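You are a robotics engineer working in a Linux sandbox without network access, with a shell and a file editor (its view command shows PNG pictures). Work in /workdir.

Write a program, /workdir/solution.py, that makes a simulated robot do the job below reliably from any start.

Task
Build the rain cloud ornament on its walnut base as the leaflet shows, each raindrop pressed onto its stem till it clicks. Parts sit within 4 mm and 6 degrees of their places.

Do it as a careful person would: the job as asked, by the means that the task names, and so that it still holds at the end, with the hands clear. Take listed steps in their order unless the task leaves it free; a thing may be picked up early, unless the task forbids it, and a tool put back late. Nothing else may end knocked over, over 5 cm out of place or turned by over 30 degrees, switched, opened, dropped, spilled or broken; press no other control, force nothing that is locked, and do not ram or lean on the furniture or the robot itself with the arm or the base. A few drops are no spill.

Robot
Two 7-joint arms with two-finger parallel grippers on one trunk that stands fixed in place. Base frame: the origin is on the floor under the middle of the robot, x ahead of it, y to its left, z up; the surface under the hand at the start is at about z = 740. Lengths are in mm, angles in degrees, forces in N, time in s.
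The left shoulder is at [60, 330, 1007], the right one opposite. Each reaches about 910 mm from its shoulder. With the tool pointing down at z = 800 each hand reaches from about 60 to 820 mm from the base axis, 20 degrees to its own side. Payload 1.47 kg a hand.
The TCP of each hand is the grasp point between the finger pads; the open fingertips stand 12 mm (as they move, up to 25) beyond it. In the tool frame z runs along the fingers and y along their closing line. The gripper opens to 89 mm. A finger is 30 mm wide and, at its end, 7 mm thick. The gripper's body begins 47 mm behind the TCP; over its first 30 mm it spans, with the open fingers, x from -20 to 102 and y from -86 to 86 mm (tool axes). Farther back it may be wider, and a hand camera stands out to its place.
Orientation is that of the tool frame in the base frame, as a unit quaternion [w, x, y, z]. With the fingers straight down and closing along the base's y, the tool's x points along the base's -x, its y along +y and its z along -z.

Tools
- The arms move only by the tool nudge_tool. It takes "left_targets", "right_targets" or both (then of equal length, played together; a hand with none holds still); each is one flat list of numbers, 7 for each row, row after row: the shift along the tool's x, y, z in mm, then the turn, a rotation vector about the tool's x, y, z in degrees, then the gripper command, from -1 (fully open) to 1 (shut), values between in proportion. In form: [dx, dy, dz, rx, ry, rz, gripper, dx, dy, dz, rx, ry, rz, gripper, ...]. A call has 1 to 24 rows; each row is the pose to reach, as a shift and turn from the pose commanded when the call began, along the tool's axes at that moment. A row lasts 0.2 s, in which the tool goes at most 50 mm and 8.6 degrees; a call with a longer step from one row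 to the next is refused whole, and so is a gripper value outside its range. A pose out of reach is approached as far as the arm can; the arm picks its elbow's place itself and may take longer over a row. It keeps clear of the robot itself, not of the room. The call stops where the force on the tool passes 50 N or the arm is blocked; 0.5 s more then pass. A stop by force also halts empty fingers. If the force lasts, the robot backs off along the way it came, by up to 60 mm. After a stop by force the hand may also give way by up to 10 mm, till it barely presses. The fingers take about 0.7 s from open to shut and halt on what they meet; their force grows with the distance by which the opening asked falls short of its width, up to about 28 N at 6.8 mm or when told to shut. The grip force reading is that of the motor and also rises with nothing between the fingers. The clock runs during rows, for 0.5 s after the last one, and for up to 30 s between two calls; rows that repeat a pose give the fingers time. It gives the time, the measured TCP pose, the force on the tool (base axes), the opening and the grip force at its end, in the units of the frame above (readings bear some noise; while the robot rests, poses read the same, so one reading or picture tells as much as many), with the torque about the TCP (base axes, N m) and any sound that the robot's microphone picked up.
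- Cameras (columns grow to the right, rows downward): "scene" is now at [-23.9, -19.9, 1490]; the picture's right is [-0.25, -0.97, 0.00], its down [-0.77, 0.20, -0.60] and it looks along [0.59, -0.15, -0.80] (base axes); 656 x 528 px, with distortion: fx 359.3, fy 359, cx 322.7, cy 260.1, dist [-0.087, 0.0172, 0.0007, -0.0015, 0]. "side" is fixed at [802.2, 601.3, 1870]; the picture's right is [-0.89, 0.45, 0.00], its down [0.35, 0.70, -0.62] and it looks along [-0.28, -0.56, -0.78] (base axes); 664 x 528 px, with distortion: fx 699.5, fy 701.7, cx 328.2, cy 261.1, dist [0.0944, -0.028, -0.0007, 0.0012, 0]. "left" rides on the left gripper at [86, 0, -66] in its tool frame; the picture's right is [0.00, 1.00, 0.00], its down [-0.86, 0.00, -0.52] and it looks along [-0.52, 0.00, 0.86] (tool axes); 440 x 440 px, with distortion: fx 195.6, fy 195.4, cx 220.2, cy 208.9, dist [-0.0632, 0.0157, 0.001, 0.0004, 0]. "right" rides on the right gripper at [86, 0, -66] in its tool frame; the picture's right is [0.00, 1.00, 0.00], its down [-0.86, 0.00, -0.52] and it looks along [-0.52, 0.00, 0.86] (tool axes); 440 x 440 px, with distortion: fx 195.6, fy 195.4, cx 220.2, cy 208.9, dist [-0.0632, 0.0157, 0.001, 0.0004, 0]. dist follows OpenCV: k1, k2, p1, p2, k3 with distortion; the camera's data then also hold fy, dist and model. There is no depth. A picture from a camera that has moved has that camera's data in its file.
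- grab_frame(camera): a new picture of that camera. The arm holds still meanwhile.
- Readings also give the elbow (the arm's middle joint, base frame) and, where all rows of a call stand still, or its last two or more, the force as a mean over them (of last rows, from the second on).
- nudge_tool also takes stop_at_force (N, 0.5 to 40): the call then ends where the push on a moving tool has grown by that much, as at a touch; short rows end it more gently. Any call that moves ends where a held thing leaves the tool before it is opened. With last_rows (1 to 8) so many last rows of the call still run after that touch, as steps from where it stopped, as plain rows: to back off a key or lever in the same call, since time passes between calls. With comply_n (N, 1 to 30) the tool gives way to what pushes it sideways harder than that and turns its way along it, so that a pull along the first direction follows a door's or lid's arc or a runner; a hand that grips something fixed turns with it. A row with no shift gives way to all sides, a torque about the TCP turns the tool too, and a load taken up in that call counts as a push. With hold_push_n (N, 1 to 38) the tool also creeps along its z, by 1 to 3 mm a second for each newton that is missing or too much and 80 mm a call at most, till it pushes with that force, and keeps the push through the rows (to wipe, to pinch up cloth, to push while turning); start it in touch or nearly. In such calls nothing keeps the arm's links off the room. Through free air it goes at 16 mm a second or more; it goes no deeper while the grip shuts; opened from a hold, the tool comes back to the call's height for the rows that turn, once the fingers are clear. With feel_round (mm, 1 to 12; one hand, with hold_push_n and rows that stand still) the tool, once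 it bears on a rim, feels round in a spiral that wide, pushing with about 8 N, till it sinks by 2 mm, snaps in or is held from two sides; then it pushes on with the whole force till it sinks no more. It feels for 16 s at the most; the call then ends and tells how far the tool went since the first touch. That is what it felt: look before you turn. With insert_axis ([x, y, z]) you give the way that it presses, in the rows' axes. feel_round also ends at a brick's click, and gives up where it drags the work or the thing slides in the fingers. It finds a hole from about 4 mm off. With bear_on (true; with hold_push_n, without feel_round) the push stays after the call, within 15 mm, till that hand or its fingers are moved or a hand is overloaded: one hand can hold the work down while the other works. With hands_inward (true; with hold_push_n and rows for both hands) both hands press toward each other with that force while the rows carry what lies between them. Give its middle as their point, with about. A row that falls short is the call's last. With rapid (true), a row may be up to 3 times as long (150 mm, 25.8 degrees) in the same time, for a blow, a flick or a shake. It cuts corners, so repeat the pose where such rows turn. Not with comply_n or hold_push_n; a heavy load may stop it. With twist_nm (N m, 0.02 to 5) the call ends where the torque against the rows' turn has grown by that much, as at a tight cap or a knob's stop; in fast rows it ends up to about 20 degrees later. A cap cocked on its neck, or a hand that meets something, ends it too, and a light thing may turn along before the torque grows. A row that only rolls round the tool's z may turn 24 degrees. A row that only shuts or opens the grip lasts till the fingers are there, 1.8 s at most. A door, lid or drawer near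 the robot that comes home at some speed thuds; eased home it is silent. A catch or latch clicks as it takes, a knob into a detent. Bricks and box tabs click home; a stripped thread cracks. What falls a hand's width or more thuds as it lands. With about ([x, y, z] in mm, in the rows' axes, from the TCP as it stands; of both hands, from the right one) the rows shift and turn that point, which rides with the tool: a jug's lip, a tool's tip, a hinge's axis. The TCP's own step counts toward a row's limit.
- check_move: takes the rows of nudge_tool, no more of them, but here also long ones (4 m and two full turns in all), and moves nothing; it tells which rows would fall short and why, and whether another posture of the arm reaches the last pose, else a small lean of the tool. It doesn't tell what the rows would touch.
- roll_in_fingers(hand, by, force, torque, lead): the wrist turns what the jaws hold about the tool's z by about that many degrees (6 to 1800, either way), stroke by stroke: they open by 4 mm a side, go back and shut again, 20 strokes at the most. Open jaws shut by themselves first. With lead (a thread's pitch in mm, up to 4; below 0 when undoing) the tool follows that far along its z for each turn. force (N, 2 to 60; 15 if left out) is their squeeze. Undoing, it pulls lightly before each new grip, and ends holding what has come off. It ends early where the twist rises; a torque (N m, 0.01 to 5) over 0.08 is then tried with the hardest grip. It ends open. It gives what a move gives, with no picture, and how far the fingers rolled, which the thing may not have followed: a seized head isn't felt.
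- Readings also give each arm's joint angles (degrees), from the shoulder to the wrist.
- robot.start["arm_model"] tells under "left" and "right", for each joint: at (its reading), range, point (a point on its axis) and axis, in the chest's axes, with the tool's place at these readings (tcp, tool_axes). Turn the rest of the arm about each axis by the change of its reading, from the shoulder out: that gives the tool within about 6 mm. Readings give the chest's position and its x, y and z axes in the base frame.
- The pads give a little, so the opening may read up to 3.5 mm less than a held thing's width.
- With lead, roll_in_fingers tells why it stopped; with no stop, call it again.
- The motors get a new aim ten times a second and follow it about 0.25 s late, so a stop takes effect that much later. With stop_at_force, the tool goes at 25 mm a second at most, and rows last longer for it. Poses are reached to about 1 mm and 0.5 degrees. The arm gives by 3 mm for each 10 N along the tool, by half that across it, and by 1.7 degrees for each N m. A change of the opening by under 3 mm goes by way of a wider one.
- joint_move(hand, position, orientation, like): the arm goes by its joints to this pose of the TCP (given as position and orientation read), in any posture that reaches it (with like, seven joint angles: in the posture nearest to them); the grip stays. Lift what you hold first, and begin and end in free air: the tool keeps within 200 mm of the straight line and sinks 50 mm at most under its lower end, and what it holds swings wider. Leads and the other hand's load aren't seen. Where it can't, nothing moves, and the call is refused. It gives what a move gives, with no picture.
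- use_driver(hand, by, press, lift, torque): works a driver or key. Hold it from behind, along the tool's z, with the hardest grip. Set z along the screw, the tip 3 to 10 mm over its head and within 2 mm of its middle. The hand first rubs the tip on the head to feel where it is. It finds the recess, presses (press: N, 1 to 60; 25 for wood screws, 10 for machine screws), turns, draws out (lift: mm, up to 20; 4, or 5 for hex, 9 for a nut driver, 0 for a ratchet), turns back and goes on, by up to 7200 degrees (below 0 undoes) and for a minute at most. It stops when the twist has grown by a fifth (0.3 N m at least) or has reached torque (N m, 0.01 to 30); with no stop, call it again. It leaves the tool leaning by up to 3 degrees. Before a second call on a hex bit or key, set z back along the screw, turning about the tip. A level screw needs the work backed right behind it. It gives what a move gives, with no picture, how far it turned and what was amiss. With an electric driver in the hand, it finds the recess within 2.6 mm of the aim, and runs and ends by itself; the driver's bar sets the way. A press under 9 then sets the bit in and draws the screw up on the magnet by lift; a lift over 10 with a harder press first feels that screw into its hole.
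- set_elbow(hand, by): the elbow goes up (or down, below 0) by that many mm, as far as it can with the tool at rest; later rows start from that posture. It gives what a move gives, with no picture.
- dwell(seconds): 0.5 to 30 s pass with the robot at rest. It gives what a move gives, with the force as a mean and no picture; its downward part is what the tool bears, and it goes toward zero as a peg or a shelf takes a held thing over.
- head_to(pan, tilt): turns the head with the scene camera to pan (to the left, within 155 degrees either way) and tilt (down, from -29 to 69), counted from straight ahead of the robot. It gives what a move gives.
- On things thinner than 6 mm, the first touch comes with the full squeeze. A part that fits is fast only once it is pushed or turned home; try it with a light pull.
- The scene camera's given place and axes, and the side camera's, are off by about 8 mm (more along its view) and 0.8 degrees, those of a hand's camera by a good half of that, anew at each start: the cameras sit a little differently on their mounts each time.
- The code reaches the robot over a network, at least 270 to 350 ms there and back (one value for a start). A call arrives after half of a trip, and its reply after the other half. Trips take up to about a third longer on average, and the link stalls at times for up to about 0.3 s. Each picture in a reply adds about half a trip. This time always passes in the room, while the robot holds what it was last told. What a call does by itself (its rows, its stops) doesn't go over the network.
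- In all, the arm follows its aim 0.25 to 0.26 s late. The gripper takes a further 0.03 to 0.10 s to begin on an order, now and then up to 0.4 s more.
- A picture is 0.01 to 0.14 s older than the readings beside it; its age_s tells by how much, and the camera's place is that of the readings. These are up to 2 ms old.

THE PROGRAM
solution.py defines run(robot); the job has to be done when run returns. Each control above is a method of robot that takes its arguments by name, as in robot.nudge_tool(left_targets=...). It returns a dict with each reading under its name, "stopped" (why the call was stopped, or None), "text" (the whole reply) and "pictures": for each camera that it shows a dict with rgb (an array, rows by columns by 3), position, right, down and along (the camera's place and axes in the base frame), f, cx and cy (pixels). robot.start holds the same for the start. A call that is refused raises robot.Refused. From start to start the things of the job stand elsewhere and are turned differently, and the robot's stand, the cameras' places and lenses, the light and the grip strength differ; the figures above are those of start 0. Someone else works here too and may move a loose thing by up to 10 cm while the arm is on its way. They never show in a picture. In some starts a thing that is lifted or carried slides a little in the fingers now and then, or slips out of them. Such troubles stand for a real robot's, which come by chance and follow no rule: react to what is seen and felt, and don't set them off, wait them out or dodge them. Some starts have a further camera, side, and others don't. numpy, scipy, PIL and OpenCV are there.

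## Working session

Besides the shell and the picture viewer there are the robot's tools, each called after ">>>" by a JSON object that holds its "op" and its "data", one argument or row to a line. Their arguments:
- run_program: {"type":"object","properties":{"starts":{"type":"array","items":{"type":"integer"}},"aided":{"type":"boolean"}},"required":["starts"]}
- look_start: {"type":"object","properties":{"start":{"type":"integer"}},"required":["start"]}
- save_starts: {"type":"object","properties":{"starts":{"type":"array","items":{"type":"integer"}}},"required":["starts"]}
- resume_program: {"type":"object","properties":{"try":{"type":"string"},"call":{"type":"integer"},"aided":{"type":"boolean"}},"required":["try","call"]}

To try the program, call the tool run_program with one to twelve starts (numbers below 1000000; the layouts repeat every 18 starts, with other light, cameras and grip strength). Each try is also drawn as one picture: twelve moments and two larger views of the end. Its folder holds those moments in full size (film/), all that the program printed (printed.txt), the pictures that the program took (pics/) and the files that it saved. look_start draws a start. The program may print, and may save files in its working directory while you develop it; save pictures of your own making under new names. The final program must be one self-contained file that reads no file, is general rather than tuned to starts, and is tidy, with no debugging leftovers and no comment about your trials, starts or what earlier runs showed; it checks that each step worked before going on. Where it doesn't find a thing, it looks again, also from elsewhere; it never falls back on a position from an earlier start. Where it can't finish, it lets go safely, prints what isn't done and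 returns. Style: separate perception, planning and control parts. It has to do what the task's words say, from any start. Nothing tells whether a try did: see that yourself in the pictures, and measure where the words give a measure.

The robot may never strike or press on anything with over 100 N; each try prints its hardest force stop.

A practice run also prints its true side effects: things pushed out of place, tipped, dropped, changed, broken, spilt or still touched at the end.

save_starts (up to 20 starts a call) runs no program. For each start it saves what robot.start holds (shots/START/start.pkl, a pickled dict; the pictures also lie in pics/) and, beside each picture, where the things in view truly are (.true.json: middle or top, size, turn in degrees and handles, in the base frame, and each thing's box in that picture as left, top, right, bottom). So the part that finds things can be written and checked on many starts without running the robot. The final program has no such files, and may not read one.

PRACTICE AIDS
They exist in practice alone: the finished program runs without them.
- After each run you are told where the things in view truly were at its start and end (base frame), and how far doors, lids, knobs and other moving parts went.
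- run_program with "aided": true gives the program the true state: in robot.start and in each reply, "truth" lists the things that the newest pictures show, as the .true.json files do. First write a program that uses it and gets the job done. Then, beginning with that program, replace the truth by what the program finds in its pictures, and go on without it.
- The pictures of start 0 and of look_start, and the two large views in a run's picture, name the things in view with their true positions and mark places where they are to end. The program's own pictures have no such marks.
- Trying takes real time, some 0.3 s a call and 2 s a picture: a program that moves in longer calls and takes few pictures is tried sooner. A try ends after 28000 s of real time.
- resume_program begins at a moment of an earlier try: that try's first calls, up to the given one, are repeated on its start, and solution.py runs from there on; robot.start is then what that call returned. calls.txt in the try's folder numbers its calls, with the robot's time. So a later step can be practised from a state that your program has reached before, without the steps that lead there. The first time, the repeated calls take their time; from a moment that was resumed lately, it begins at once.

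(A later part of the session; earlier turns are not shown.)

View /workdir/pics/m.png

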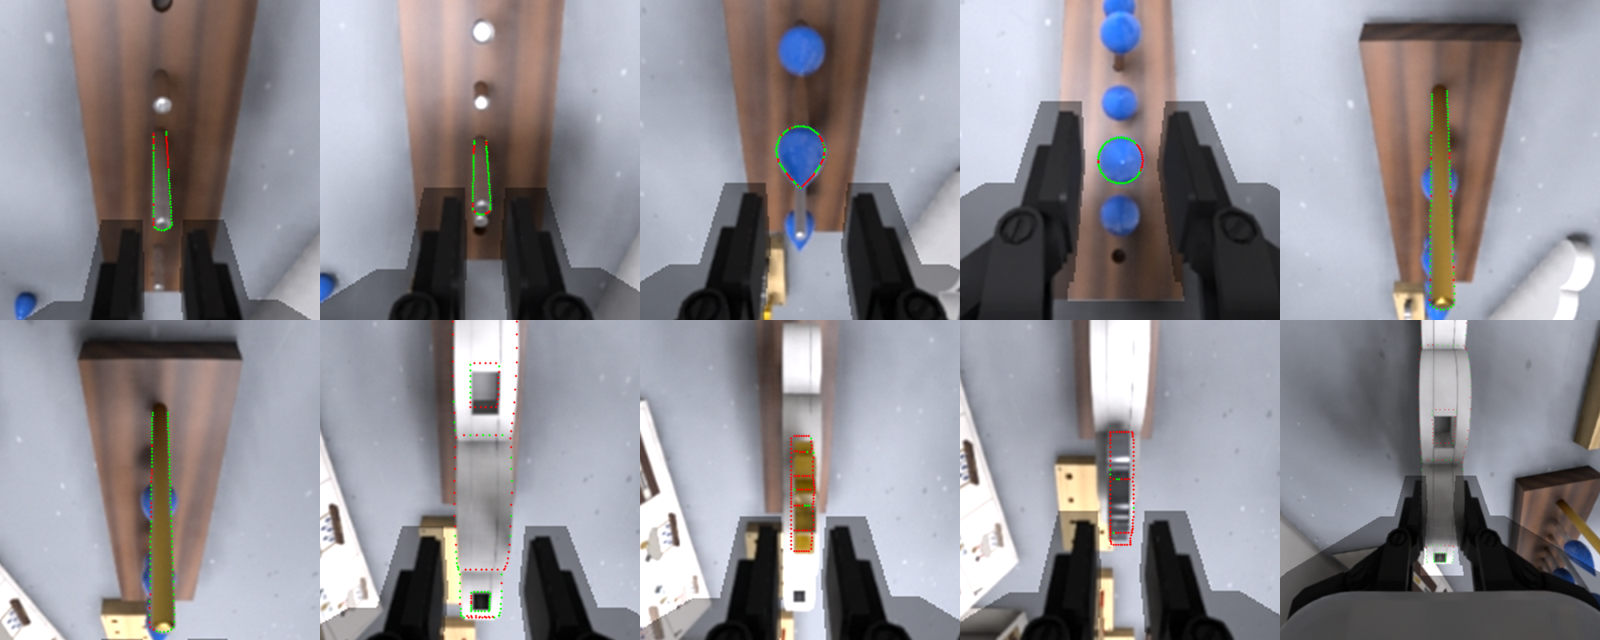

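```bash
cd /workdir && cat src/p0_kit.py src/p1_see.py
```

```text
"""Builds the rain cloud ornament on its walnut base.

Parts of this file: geometry and the kit's shapes, perception, planning,
control, and the job that ties them together. Lengths are in mm, angles in
degrees, poses are 4 x 4 matrices in the robot's base frame.
"""
import collections
import functools
import itertools

import cv2
import numpy as np
from scipy import ndimage
from scipy.spatial import cKDTree
from scipy.spatial.transform import Rotation

# =============================================================================
# Geometry
# =============================================================================

UP = np.array([0.0, 0.0, 1.0])


def unit(v):
    return v / (np.linalg.norm(v, axis=-1, keepdims=True) + 1e-12)


def wrap(angle):
    return (angle + 180.0) % 360.0 - 180.0


def heading(v):
    return np.degrees(np.arctan2(v[..., 1], v[..., 0]))


def motion(six):
    """Pose(s) from a shift and a rotation vector."""
    six = np.asarray(six, float)
    pose = np.zeros(six.shape[:-1] + (4, 4))
    pose[..., :3, :3] = Rotation.from_rotvec(six[..., 3:], degrees=True).as_matrix()
    pose[..., :3, 3] = six[..., :3]
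    pose[..., 3, 3] = 1.0
    return pose


def difference(a, b):
    """Shift and rotation vector that lead from pose a to pose b, in a's axes."""
    step = np.linalg.inv(a) @ b
    turn = Rotation.from_matrix(step[..., :3, :3]).as_rotvec(degrees=True)
    return np.concatenate([step[..., :3, 3], turn], -1)


def frame(x=0.0, y=0.0, z=0.0, yaw=0.0):
    return motion([x, y, z, 0, 0, yaw])


def pitch(angle):
    return motion([0, 0, 0, 0, angle, 0])


def roll(angle):
    return motion([0, 0, 0, angle, 0, 0])


def shifted(pose, by):
    moved = np.array(pose)
    moved[..., :3, 3] += by
    return moved


def carry(pose, points):
    """Points given in a pose's frame (or in each of many), in the outer frame."""
    points = np.asarray(points, float)
    if points.ndim == 1:
        return pose[..., :3, :3] @ points + pose[..., :3, 3]
    return points @ np.swapaxes(pose[..., :3, :3], -1, -2) + pose[..., None, :3, 3]


def local(pose, points):
    return (points - pose[:3, 3]) @ pose[:3, :3]


def lattice(*axes):
    return np.stack(np.meshgrid(*axes, indexing="ij"), -1).reshape(-1, len(axes)).astype(float)


def box(centre, half, radius=0.0):
    """A box with rounded edges: its core's centre and half size, and the rounding."""
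    return np.array(centre, float), np.array(half, float), float(radius)


# =============================================================================
# The kit. A shape's origin is the middle of its foot; z is up, x its length.
# =============================================================================

def along_polygon(corners, step):
    """Evenly spread points on a closed polygon, and its direction at each."""
    closed = np.vstack([corners, corners[:1]])
    sides = np.diff(closed, axis=0)
    ends = np.r_[0, np.cumsum(np.linalg.norm(sides, axis=1))]
    count = max(8, int(ends[-1] / step))
    at = (np.arange(count) + 0.5) * ends[-1] / count
    side = np.searchsorted(ends, at) - 1
    direction = unit(sides[side])
    return closed[side] + direction * (at - ends[side])[:, None], direction


class Shape:
    """What all shapes derive from their corners and their inside."""

    def core(self):
        """Points well inside the shape."""
        low, high = self.corners.min(0), self.corners.max(0)
        points = lattice(*(np.linspace(a, b, int(np.clip((b - a) / 5, 3, 14)))[1:-1] for a, b in zip(low, high)))
        return points[self.contains(points)]

    def resting(self, turn):
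        """The pose in which the shape, so turned, rests on a level with its middle over the origin."""
        corners = carry(turn, self.corners)
        middle = (corners.min(0) + corners.max(0)) / 2
        return shifted(turn, [-middle[0], -middle[1], -corners[:, 2].min()])


class Slab(Shape):
    """An outline (counter-clockwise, in x and y of `stance`) with a thickness."""

    round = False

    def __init__(self, outline, thickness, stance, boxes, step, openings=()):
        self.outline = np.array(outline, float)
        self.half = thickness / 2
        self.stance = stance
        self.boxes = boxes
        self.openings = [along_polygon(rim, 2.0) for rim in openings]
        self.rim = along_polygon(self.outline, step)
        self.across = np.linspace(-0.7, 0.7, int(np.clip(thickness / step * 1.5, 1, 8))) * self.half
        self.corners = carry(stance, [[*p, w] for p in self.outline for w in (-self.half, self.half)])
        self.skin = np.vstack([self.corners, carry(stance, np.c_[self.rim[0], 0 * self.rim[0][:, 0]])])
        self.low = self.outline.min(0) - 1
        self.raster = np.zeros(np.int32(2 * (self.outline.max(0) + 2 - self.low))[::-1], np.uint8)
        cv2.fillPoly(self.raster, [np.int32(np.round(2 * (self.outline - self.low)))], 1)

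    def contains(self, points):
        p = local(self.stance, points)
        cell = np.clip(np.round(2 * (p[..., :2] - self.low)).astype(int), 0, np.array(self.raster.shape[::-1]) - 1)
        return (self.raster[cell[..., 1], cell[..., 0]] > 0) & (abs(p[..., 2]) < self.half)

    def contour(self, eye):
        """Points and tangents of the edges that show from the eye."""
        seen = local(self.stance, eye)
        finest = 0.02 * np.linalg.norm(seen)
        points, tangents = [], []
        flat, direction = self.rim
        for side in (-1, 1):
            rim = np.c_[flat, np.full(len(flat), side * self.half)]
            sight = unit(seen - rim)
            wall = sight[:, 0] * direction[:, 1] - sight[:, 1] * direction[:, 0]
            face = side * sight[:, 2]
            crease = (wall * 2 * self.half > finest) & (face * 50 > finest)
            shown = ((wall > 0) != (face > 0)) | crease
            points.append(rim[shown])
            tangents.append(np.c_[direction, np.zeros(len(flat))][shown])
        after = unit(np.roll(self.outline, -1, 0) - self.outline)
        before = np.roll(after, 1, 0)
        sight = unit(seen[:2] - self.outline)
        facing = [sight[:, 0] * d[:, 1] - sight[:, 1] * d[:, 0] for d in (before, after)]
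        sharp = ((before * after).sum(1) < 0.8) & (np.minimum(*facing) > 0.3)
        for corner in self.outline[(facing[0] * facing[1] < 0) | sharp]:
            points.append(lattice([corner[0]], [corner[1]], self.across))
            tangents.append(np.tile(UP, (len(self.across), 1)))
        points = np.vstack([carry(self.stance, np.vstack(points))] + [p for p, _ in self.openings])
        tangents = np.vstack([np.vstack(tangents) @ self.stance[:3, :3].T] + [t for _, t in self.openings])
        rays = points[:, None] + unit(eye - points)[:, None] * np.geomspace(4, 200, 24)[:, None]
        shown = ~self.contains(rays).any(1)
        return points[shown], tangents[shown]


class Lathe(Shape):
    """A convex body of revolution about z, from its profile of (radius, height)."""

    round = True

    def __init__(self, profile, boxes):
        self.profile = np.array(profile, float)
        self.boxes = boxes
        a = np.linspace(0, 2 * np.pi, 48, endpoint=False)
        self.corners = np.vstack([np.c_[r * np.cos(a), r * np.sin(a), z + 0 * a] for r, z in profile])
        self.skin = self.corners[::4]

    def contains(self, points):
        radius = np.interp(points[..., 2], self.profile[:, 1], self.profile[:, 0], 0, 0)
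        return np.hypot(points[..., 0], points[..., 1]) < radius

    def contour(self, eye):
        """Points and tangents of the silhouette, evenly spread as the eye sees it."""
        sight = unit(self.corners - eye)
        ahead = unit(sight.mean(0))
        plane = np.linalg.svd(ahead[None])[2][1:]
        flat = 200 * sight @ plane.T / (sight @ ahead)[:, None]
        hull = cv2.convexHull(np.float32(flat), returnPoints=False).ravel()
        hull = np.r_[hull, hull[0]]
        ends = np.r_[0, np.cumsum(np.linalg.norm(np.diff(flat[hull], axis=0), axis=1) + 1e-9)]
        at = (np.arange(120) + 0.5) * ends[-1] / 120
        side = np.searchsorted(ends, at) - 1
        edge = np.diff(self.corners[hull], axis=0)[side]
        share = (at - ends[side]) / np.diff(ends)[side]
        return self.corners[hull][side] + edge * share[:, None], unit(edge)


def block(length, width, height, holes=()):
    a = np.linspace(0, 2 * np.pi, 48, endpoint=False)
    rims = [np.c_[x + r * np.cos(a), y + r * np.sin(a), height + 0 * a] for x, y, r in holes]
    outline = np.array([[1, 1], [-1, 1], [-1, -1], [1, -1]]) * [length / 2, width / 2]
    solid = box([0, 0, height / 2], [length / 2, width / 2, height / 2])
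    return Slab(outline, height, frame(z=height / 2), [solid], 5.0, rims)


def rod(radius, length):
    profile = [(radius - 1, 0), (radius, 1), (radius, length - 1), (radius - 1, length)]
    return Lathe(profile, [box([0, 0, length / 2], [0, 0, length / 2 - radius + 1], radius)])


def puffs(discs):
    """Upper outline of a row of overlapping discs (x, z, radius), from right to left."""
    outline = []
    for i, (x, z, r) in enumerate(discs):
        a = np.radians(np.arange(-90 if i == 0 else 0, 271 if i == len(discs) - 1 else 181, 3.0))
        ring = np.c_[x + r * np.cos(a), z + r * np.sin(a)]
        outer = np.all([np.hypot(*(ring - [u, v]).T) > s - 1e-6 for u, v, s in discs], 0)
        outline += list(ring[outer & (ring[:, 1] > -0.1)])
    return outline


def slot_rim(x):
    u = np.linspace(-8.4, 8.4, 9)
    return np.array([[x + s * v, s * 5.4, 54 + np.sqrt(36 ** 2 - v ** 2)] for s in (-1, 1) for v in u])


def sun_rays():
    a = np.radians(-54 + 18 * np.arange(17))
    r = np.where(np.arange(17) % 2, 22.0, 30.0)
    return list(np.c_[r * np.cos(a), 58 + r * np.sin(a)])


TABLE_Z = 740.0
BASE_HEIGHT, HOLE_DEPTH = 26.0, 18.0
RACK_HEIGHT, RACK_FLOOR = 30.0, 5.0
HOLDER_HEIGHT, HOLDER_FLOOR = 22.0, 6.0
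SLOT_X, SLOT_FLOOR, SLOT_RIM = 62.0, 66.0, 90.0
BASE_HOLES = {"short stem": (-72, 0, 72), "long stem": (-36, 36), "post": (-110, 110)}
CONTENTS = {"rack": [("short stem", (x, -22, RACK_FLOOR)) for x in (-40, 0, 40)]
            + [("long stem", (x, 22, RACK_FLOOR)) for x in (-20, 20)]
            + [("post", (x, 22, RACK_FLOOR)) for x in (-60, 60)],
            "holder": [("gray cloud", (-45, 0, HOLDER_FLOOR)), ("sun", (45, 0, HOLDER_FLOOR))]}
LENGTH = {"short stem": 60.0, "long stem": 100.0, "post": 175.0, "raindrop": 35.0,
          "white cloud": 106.0, "gray cloud": 66.0, "sun": 88.0}
SEAT_DEPTH = {"short stem": HOLE_DEPTH, "long stem": HOLE_DEPTH, "post": HOLE_DEPTH, "raindrop": 9.0,
              "white cloud": 20.0, "gray cloud": SLOT_RIM - SLOT_FLOOR, "sun": SLOT_RIM - SLOT_FLOOR}

SHAPES = {
    "base": block(280, 96, BASE_HEIGHT, [(x, 0, 5.15 if kind == "post" else 4.15)
                                         for kind, xs in BASE_HOLES.items() for x in xs]),
    "rack": block(156, 80, RACK_HEIGHT),
    "holder": block(140, 44, HOLDER_HEIGHT),
    "leaflet": Slab([[210, 0], [210, 306], [-210, 306], [-210, 0]], 2, roll(60),
                    [box([0, z * 0.577 + 23, z - 13], [190, 0, 0], 27) for z in range(10, 270, 14)]
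                    + [box([0, 110, 25], [210, 80, 25])], 10.0),
    "short stem": rod(4, LENGTH["short stem"]),
    "long stem": rod(4, LENGTH["long stem"]),
    "post": rod(5, LENGTH["post"]),
    "raindrop": Lathe([(7.4, 0), (10.2, 3), (11.5, 6), (12, 9.5), (11.5, 13), (10.1, 17), (6.3, 25), (0.4, 35)],
                      [box([0, 0, 10], [0, 0, 0], 12), box([0, 0, 21], [0, 0, 0], 8.5),
                       box([0, 0, 31], [0, 0, 0], 4)]),
    "white cloud": Slab(puffs([(108, 28, 30), (62, 54, 36), (0, 62, 44), (-62, 54, 36), (-108, 28, 30)]),
                        24, roll(90),
                        [box([0, 0, 29], [128, 2, 19], 10), box([0, 0, 45], [82, 2, 35], 10),
                         box([0, 0, 53], [20, 2, 43], 10)],
                        5.0, [slot_rim(-SLOT_X), slot_rim(SLOT_X)]),
    "gray cloud": Slab([[-8, 30], [-8, 0], [8, 0], [8, 30]] + puffs([(18, 43, 13), (0, 50, 16), (-18, 43, 13)]),
                       10, roll(90),
                       [box([0, 0, 43], [26, 0, 8], 5), box([0, 0, 33], [3, 0, 28], 5)], 2.0),
    "sun": Slab([[-8, 36.7], [-8, 0], [8, 0], [8, 36.7]] + sun_rays(), 10, roll(90),
                [box([0, 0, 58], [23, 0, 18], 5), box([0, 0, 44], [3, 0, 39], 5)], 2.0),
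}


class Thing:
    """Something in the room: its kind, its pose, and what it stands in, if anything."""

    def __init__(self, kind, pose, support=None):
        self.kind = kind
        self.shape = SHAPES[kind]
        self.support = support
        self.pose = pose

    @property
    def pose(self):
        return self.support.pose @ self.offset if self.support else self.offset

    @pose.setter
    def pose(self, pose):
        self.offset = np.linalg.inv(self.support.pose) @ pose if self.support else pose

    @property
    def middle(self):
        corners = self.shape.corners
        return carry(self.pose, (corners.min(0) + corners.max(0)) / 2)

    @property
    def upright(self):
        return self.pose[2, 2] > 0.95

    def put(self, pose, support=None):
        self.support = support
        self.pose = pose

    def distance(self, points):
        """How far points are from the thing's rough outer form; below zero inside."""
        points = local(self.pose, points)
        gaps = []
        for centre, half, radius in self.shape.boxes:
            d = abs(points - centre) - half
            outside = np.maximum(d, 0)
            gaps.append(np.sqrt(np.einsum("...i,...i", outside, outside)) + np.minimum(d.max(-1), 0) - radius)
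        return np.min(gaps, 0)


# The gripper, in the tool frame.
FULL_OPENING = 89.0
CAMERA_ON_TOOL = frame(86.4, 0, -66.3) @ pitch(-31.13) @ frame(yaw=90)


def finger_tip(opening):
    """How far the fingertips stand beyond the TCP; they swing on 55 mm links."""
    return np.sqrt(55.0 ** 2 - (opening / 2 - 9.0) ** 2) - 30.0


# =============================================================================
# Perception
# =============================================================================

class Mount:
    """How a camera really sits, as a motion away from its stated pose."""

    def __init__(self):
        self.error = np.zeros(6)


class View:
    """A picture with its camera."""

    def __init__(self, picture, mount, opening=None):
        self.rgb = np.float32(picture["rgb"])
        self.mount = mount
        axes = np.array([picture["right"], picture["down"], picture["along"]], float).T
        self.stated = frame(*picture["position"])
        self.stated[:3, :3] = Rotation.from_matrix(axes).as_matrix()
        self.focal = np.array([picture["f"], picture.get("fy", picture["f"])], float)
        self.centre = np.array([picture["cx"], picture["cy"]], float)
        self.dist = np.r_[np.ravel(picture.get("dist", [])), np.zeros(5)][:5]
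        self.clear = np.zeros(self.rgb.shape[:2], np.uint8)
< truncated lines 364-586 >
...).sum(1)
                               for i, view, points, pixels, normals in matches])

    for span in reaches:
        matches, reach = [], min(span, 3)
        for (i, pose), view in itertools.product(enumerate(poses(state)), views):
            points, pixels, normals = visible_edges(group[i], pose, view, hiders)
            if span > reach:
                pixels = pixels + common_shift(view, pixels, normals, span)
            offset, found = find_edges(view, pixels, normals, reach)
            matches.append((i, view, points[found], (pixels + normals * offset[:, None])[found], normals[found]))
        miss = misses(state, matches)
        slope = np.array([(misses(state + 0.01 * e, matches) - miss) / 0.01 for e in np.eye(len(state))]).T
        step = np.zeros(len(state))
        for scale in np.geomspace(reach, 0.2 * reach, 8):
            weight = 1 / (1 + ((miss + slope @ step) / scale) ** 2)
            step = -np.linalg.solve((slope.T * weight) @ slope + np.diag(spread ** -2.0),
                                    (slope.T * weight) @ miss + state / spread ** 2)
        state = state + step
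        group[0].pose = poses(state)[0]


def edge_scores(thing, candidates, views, hiders=(), blur=1.0):
    """How well the thing's edges would meet the pictures' at each of some poses near its own."""
    total, count = np.zeros(len(candidates)), 0
    for view in views:
        points, _, normals = visible_edges(thing, thing.pose, view, hiders)
        thin = slice(None, None, len(points) // 100 + 1)
        points, normals = points[thin], normals[thin]
        seen = sample(view.edge_field(blur), view.project(carry(candidates, points)))
        total += np.einsum("cpk,pk->c", seen, doubled(normals))
        count += len(points)
    return total / max(count, 25)


def snap(thing, views, span, turn, hiders=()):
    """Slides and turns a roughly placed thing on the table to where its edges fit best."""
    for blur, share in ((2.0, 1.0), (1.0, 0.25)):
        shifts = np.linspace(-span, span, 11) * share
        turns = np.linspace(-turn, turn, 7) * share
        pivot = frame(*thing.middle)
        candidates = pivot @ motion(lattice(shifts, shifts, [0], [0], [0], turns)) @ np.linalg.inv(pivot) @ thing.pose
        thing.pose = candidates[edge_scores(thing, candidates, views, hiders, blur).argmax()]


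# ---- Finding things by their colour -----------------------------------------

CELL = 4.0
AREA_X, AREA_Y = np.arange(150, 1080, CELL), np.arange(-1000, 900, CELL)


def sections(kind, stance):
    """Level cuts through a thing's top: the height, the places on it, and those just beside it."""
    if kind == "leaflet":
        row, ends = np.arange(-204, 205, 3.0), np.r_[-245:-215:3.0, 215:245:3.0]
        cuts = [(z, lattice(row, [z * 0.577]), lattice(ends, [z * 0.577])) for z in (60, 130)]
        return cuts + [(0, lattice(row, [6, 10]), lattice(row, [-12, -20]))]
    corners = carry(stance, SHAPES[kind].corners)
    xs, ys = (np.arange(low - 18, high + 19, 2.0) for low, high in zip(corners.min(0)[:2], corners.max(0)))
    zs = np.arange(0.5, corners[:, 2].max(), 1.5)
    solid = SHAPES[kind].contains(local(stance, lattice(xs, ys, zs))).reshape(len(xs), len(ys), -1)
    gap, nearest = ndimage.distance_transform_edt(~solid.any(2), 2.0, return_indices=True)
    top = (solid * zs).max(2)[tuple(nearest)].ravel()
    places, gap = lattice(xs, ys), gap.ravel()
    levels = np.unique(np.round(np.quantile(top[gap == 0], [0.15, 0.5, 0.85]) / 4) * 4)
    if kind == "raindrop":
        return [(14, places[gap == 0], places[(gap > 5) & (gap < 18)])]
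    cuts = [(z, places[(gap == 0) & (abs(top - z) < 7)], places[(gap > 5) & (gap < 18) & (abs(top - z) < 7)])
            for z in levels]
    return [cut for cut in cuts if len(cut[2])]


def spot(kind, views, level, known=(), stance=np.eye(4), count=1):
    """The likeliest rough poses of a thing that rests on a level, and isn't a known one."""
    cuts = sections(kind, stance)
    inks = [(view, view.ink(kind), view.without(known)) for view in views]
    maps = []
    for z, _, _ in cuts:
        points = lattice(AREA_X, AREA_Y, [level + z])
        total, seen = np.zeros(len(points)), np.full(len(points), 0.1 * len(views))
        for view, ink, mask in inks:
            pixels = view.project(points)
            shown = sample(mask, pixels, cv2.INTER_NEAREST)
            total += shown * sample(ink, pixels)
            seen += shown
        maps.append(np.float32(total / seen).reshape(len(AREA_X), len(AREA_Y)))
    best, best_yaw = np.full(maps[0].shape, -9.0), np.zeros(maps[0].shape)
    half = int(max(np.linalg.norm(around, axis=1).max() for _, _, around in cuts) / CELL) + 2
    for yaw in np.arange(-140, -39, 4) if kind == "leaflet" else np.arange(-180, 180, np.clip(150 / half, 4, 30)):
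        score = 0
        for picture, (_, inside, around) in zip(maps, cuts):
            kernel = np.zeros((2 * half + 1, 2 * half + 1), np.float32)
            for places, sign in ((inside, 1), (around, -1)):
                cells = np.round(places @ frame(yaw=yaw)[:2, :2].T / CELL).astype(int) + half
                np.add.at(kernel, tuple(cells.T), sign / len(places) / len(cuts))
            score = score + cv2.filter2D(picture, -1, kernel, borderType=cv2.BORDER_CONSTANT)
        best_yaw[score > best] = yaw
        best = np.maximum(best, score)
    found = []
    while len(found) < count and best.max() > (0.42 if kind == "raindrop" else 0.12):
        i, j = np.unravel_index(best.argmax(), best.shape)
        found.append(Thing(kind, frame(AREA_X[i], AREA_Y[j], level, best_yaw[i, j]) @ stance))
        cv2.circle(best, (int(j), int(i)), half if kind == "leaflet" else max(5, half // 3), -9.0, -1)
    return found


def colouring(thing, views, hiders=(), points=None, kind=None):
    """How much of the thing's own colour the views show where it should be (0 to 1)."""
    points = carry(thing.pose, thing.shape.core if points is None else points)
    others = [t for t in hiders if t is not thing]
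    seen = [sample(view.ink(kind or thing.kind), view.project(points[view.shows(points, others)])) for view in views]
    return np.concatenate(seen).sum() / (sum(map(len, seen)) + 0.1 * len(points))


def held_pose(kind, grip, view):
    """How a part sits in the hand, by that hand's camera; it may have slid down or swung a little."""
    part = Thing(kind, view.tool @ grip)
    slides = np.arange(-3, 26, 0.5)
    candidates = motion(np.outer(slides, -np.eye(6)[2])) @ part.pose
    part.pose = candidates[np.argmax(edge_scores(part, candidates, [view]) - 0.004 * np.sqrt(abs(slides)))]
    pivot = frame(*carry(view.tool, [0, 0, 12]), heading(view.tool[:3, 1]) + 90)
    fit([part], [view], (0.2, 0.2, 3, 1.0, 0.2, 0 if part.shape.round else 1.0), pivot=pivot)
    return np.linalg.inv(view.tool) @ part.pose


def plate_side(base, views, hiders=()):
    """On which long face the brass plate is: -1 or 1 along the base's y, or 0 if that doesn't show."""
    others = [t for t in hiders if t is not base]
    votes = []
    for side, view in itertools.product((-1, 1), views):
        plate = lattice(np.linspace(-32, 32, 17), [side * 48.0], [10, 13, 16])
        facing = side * unit(local(base.pose, view.eye) - plate.mean(0))[1]
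        if facing > 0.33 and view.shows(carry(base.pose, plate), others).mean() > 0.7:
            brass, walnut = (colouring(base, [view], others, plate, kind) for kind in ("plate", "base"))
            votes.append(side * (int(brass > 0.5) - int(walnut > 0.6 and brass < 0.15)))
    return np.sign(sum(votes)) if abs(sum(votes)) == np.abs(votes).sum() else 0


class Clutter:
    """Coloured things that are not of this kit: the ground they cover, and their bulk as carved out of many views."""

    CUBE, HEIGHT = 8.0, 210.0

    def __init__(self, views, things, table):
        xs, ys = np.arange(220, 960, self.CUBE), np.arange(-900, 800, self.CUBE)
        ground = lattice(xs, ys, [table + 5])
        looks = [(view, view.without(things), view.ink("coloured")) for view in views]
        seen = sum(sample(mask, view.project(ground), cv2.INTER_NEAREST) for view, mask, _ in looks)
        coloured = sum(sample(mask * ink, view.project(ground)) for view, mask, ink in looks)
        covered = (seen >= 2) & (coloured > 0.78 * seen) & (np.min([t.distance(ground) for t in things], 0) > 15)
        ground = ground[ndimage.binary_opening(covered.reshape(len(xs), len(ys)), np.ones((2, 2))).ravel()]
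        cubes = (ground[:, None] + np.outer(np.arange(0, self.HEIGHT, self.CUBE), UP)).reshape(-1, 3)
        for view, mask, ink in looks:
            empty = mask & (cv2.dilate(ink, np.ones((7, 7))) < 0.3)
            cubes = cubes[sample(empty, view.project(cubes), cv2.INTER_NEAREST) == 0]
        self.ground = cKDTree(np.vstack([ground[:, :2], [0, 0]]))
        self.bulk = cKDTree(np.vstack([ground, cubes, [0, 0, 0]]))
        self.top = table + self.HEIGHT

    def distance(self, points):
        return np.minimum(self.bulk.query(points, distance_upper_bound=120)[0], 120) - self.CUBE

    def headroom(self, points):
        """Like distance, but as if all were tall: thin tops hardly show."""
        beside = np.minimum(self.ground.query(points[..., :2], distance_upper_bound=120)[0], 120) - self.CUBE
        return np.maximum(beside, points[..., 2] - self.top)


# ---- The picture of the whole table -----------------------------------------

LEAST_COLOUR = {"white cloud": 0.15, "gray cloud": 0.25, "short stem": 0.25, "long stem": 0.25}
# Known things that need not be blanked out while looking for a kind, as it can't be taken for them.
UNLIKE = {"raindrop": ("base", "rack", "holder", "white cloud", "short stem", "long stem", "post"),
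          "post": ("base",), "sun": ("base", "rack", "holder"), "white cloud": ("base", "rack", "holder"),
          "gray cloud": ("base",), "short stem": ("base",), "long stem": ("base",)}


def stances(kind):
    """The ways in which a loose part comes to rest."""
    turns = {"raindrop": [frame(), pitch(106)], "white cloud": [frame(), roll(90)]}
    return [SHAPES[kind].resting(turn) for turn in turns.get(kind, [pitch(90) if SHAPES[kind].round else roll(90)])]


class Room:
    """What is known of the things on the table."""

    def __init__(self):
        self.table = TABLE_Z
        self.things = []
        self.clutter = None
        self.last_seen = {}

    def of(self, *kinds):
        return [thing for thing in self.things if thing.kind in kinds]

    def forget(self, thing):
        self.last_seen[thing.kind] = thing.middle
        self.things.remove(thing)

    def belief(self, thing, views):
        """How well the views bear out that the thing is where it is thought to be (0 to 1)."""
        edges = agreement([thing], views, self.things)
        return edges * min(1.0, 0.2 + colouring(thing, views, self.things) / LEAST_COLOUR.get(thing.kind, 0.5))

    def candidates(self, kind, views, stance=np.eye(4), level=None, count=3):
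        """Things of a kind that the views may show besides the known ones, each with its belief."""
        known = [t for t in self.things if t.kind not in UNLIKE.get(kind, ())]
        found = []
        for thing in spot(kind, views, level or self.table, known, stance, count):
            near = sorted((v for v in views if v.shows(carry(thing.pose, thing.shape.core), self.things).mean() > 0.3),
                          key=lambda view: np.linalg.norm(view.eye - thing.middle))[:5]
            if near:
                small = np.ptp(thing.shape.corners, axis=0).max() < 90
                snap(thing, near, 8 if small else 18, 25 if small else 6, self.things)
                fit([thing], near, ON_TABLE, self.things)
                found.append((self.belief(thing, near) * min(1.0, 0.6 + 0.2 * len(near)), thing))
        return found

    def guesses(self, kind, views, least=0.3, count=2, fallen=True):
        """The likeliest new parts of a kind that the views show, standing or, if fallen, also lying."""
        found = [pair for stance in stances(kind)[:None if fallen else 1]
                 for pair in self.candidates(kind, views, stance, count=count + 2)]
        kept = []
        for belief, thing in sorted(found, key=lambda pair: -pair[0]):
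            if belief > least and all(t.distance(thing.middle) > 1 for t in self.things + kept):
                kept.append(thing)
        return kept[:count]

    def discover(self, kind, views, count, fallen=False):
        """Adds up to so many parts of a kind that the views surely show; tells whether there were any."""
        found = self.guesses(kind, views, 0.6, count, fallen)
        self.things += found
        return bool(found)

    def discover_leaflets(self, overview, views):
        """Adds the leaflets whose whole outline the overview shows."""
        for leaflet in spot("leaflet", [overview] + views, self.table, count=4):
            fit([leaflet], [overview], (30, 30, 5, 0.5, 0.5, 10), (), WIDE_SEARCH)
            if agreement([leaflet], [overview]) > 0.55:
                leaflet.pose = frame(*leaflet.pose[:2, 3], self.table, heading(leaflet.pose[:3, 0]))
                self.things.append(leaflet)

    def discover_fixture(self, kind, views):
        """Adds the rack or the holder, known by the coloured parts in it; tells whether it showed."""
        options = []
        for (belief, fixture), yaw in itertools.product(self.candidates(kind, views, count=4), (0, 180)):
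            parts = [Thing(name, fixture.pose @ frame(yaw=yaw) @ frame(*place), fixture)
                     for name, place in CONTENTS[kind]]
            filled = np.mean([colouring(part, views, [fixture]) for part in parts if part.kind in ("post", "sun")])
            options.append((belief * filled, [fixture] + parts))
        belief, things = max(options, key=lambda pair: pair[0], default=(0, []))
        if belief > 0.4:
            self.things += things
        return belief > 0.4

    def track(self, thing, views):
        """Refines the pose of a thing that has hardly moved; tells whether the views show it there."""
        before = thing.pose
        freedom = (3, 3, 0, 0, 0, 0 if thing.shape.round and thing.upright else 2)
        for reaches in ((3, 2, 1.3), (10, 6, 3, 2, 1.3)):
            fit([thing], views, freedom, self.things, reaches)
            if self.belief(thing, views) > 0.5:
                return True
            thing.pose = before
        return False

    def relocate(self, base, views):
        """Finds the base again, with all that is on it, after it was shifted."""
        elsewhere = Room()
        elsewhere.table = self.table
        elsewhere.things = self.of("leaflet", "rack", "holder")
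        for belief, found in elsewhere.candidates("base", views, count=1):
            if belief > 0.55:
                base.pose = found.pose @ frame(yaw=0 if found.pose[:3, 0] @ base.pose[:3, 0] > 0 else 180)
                return True
        return False
```

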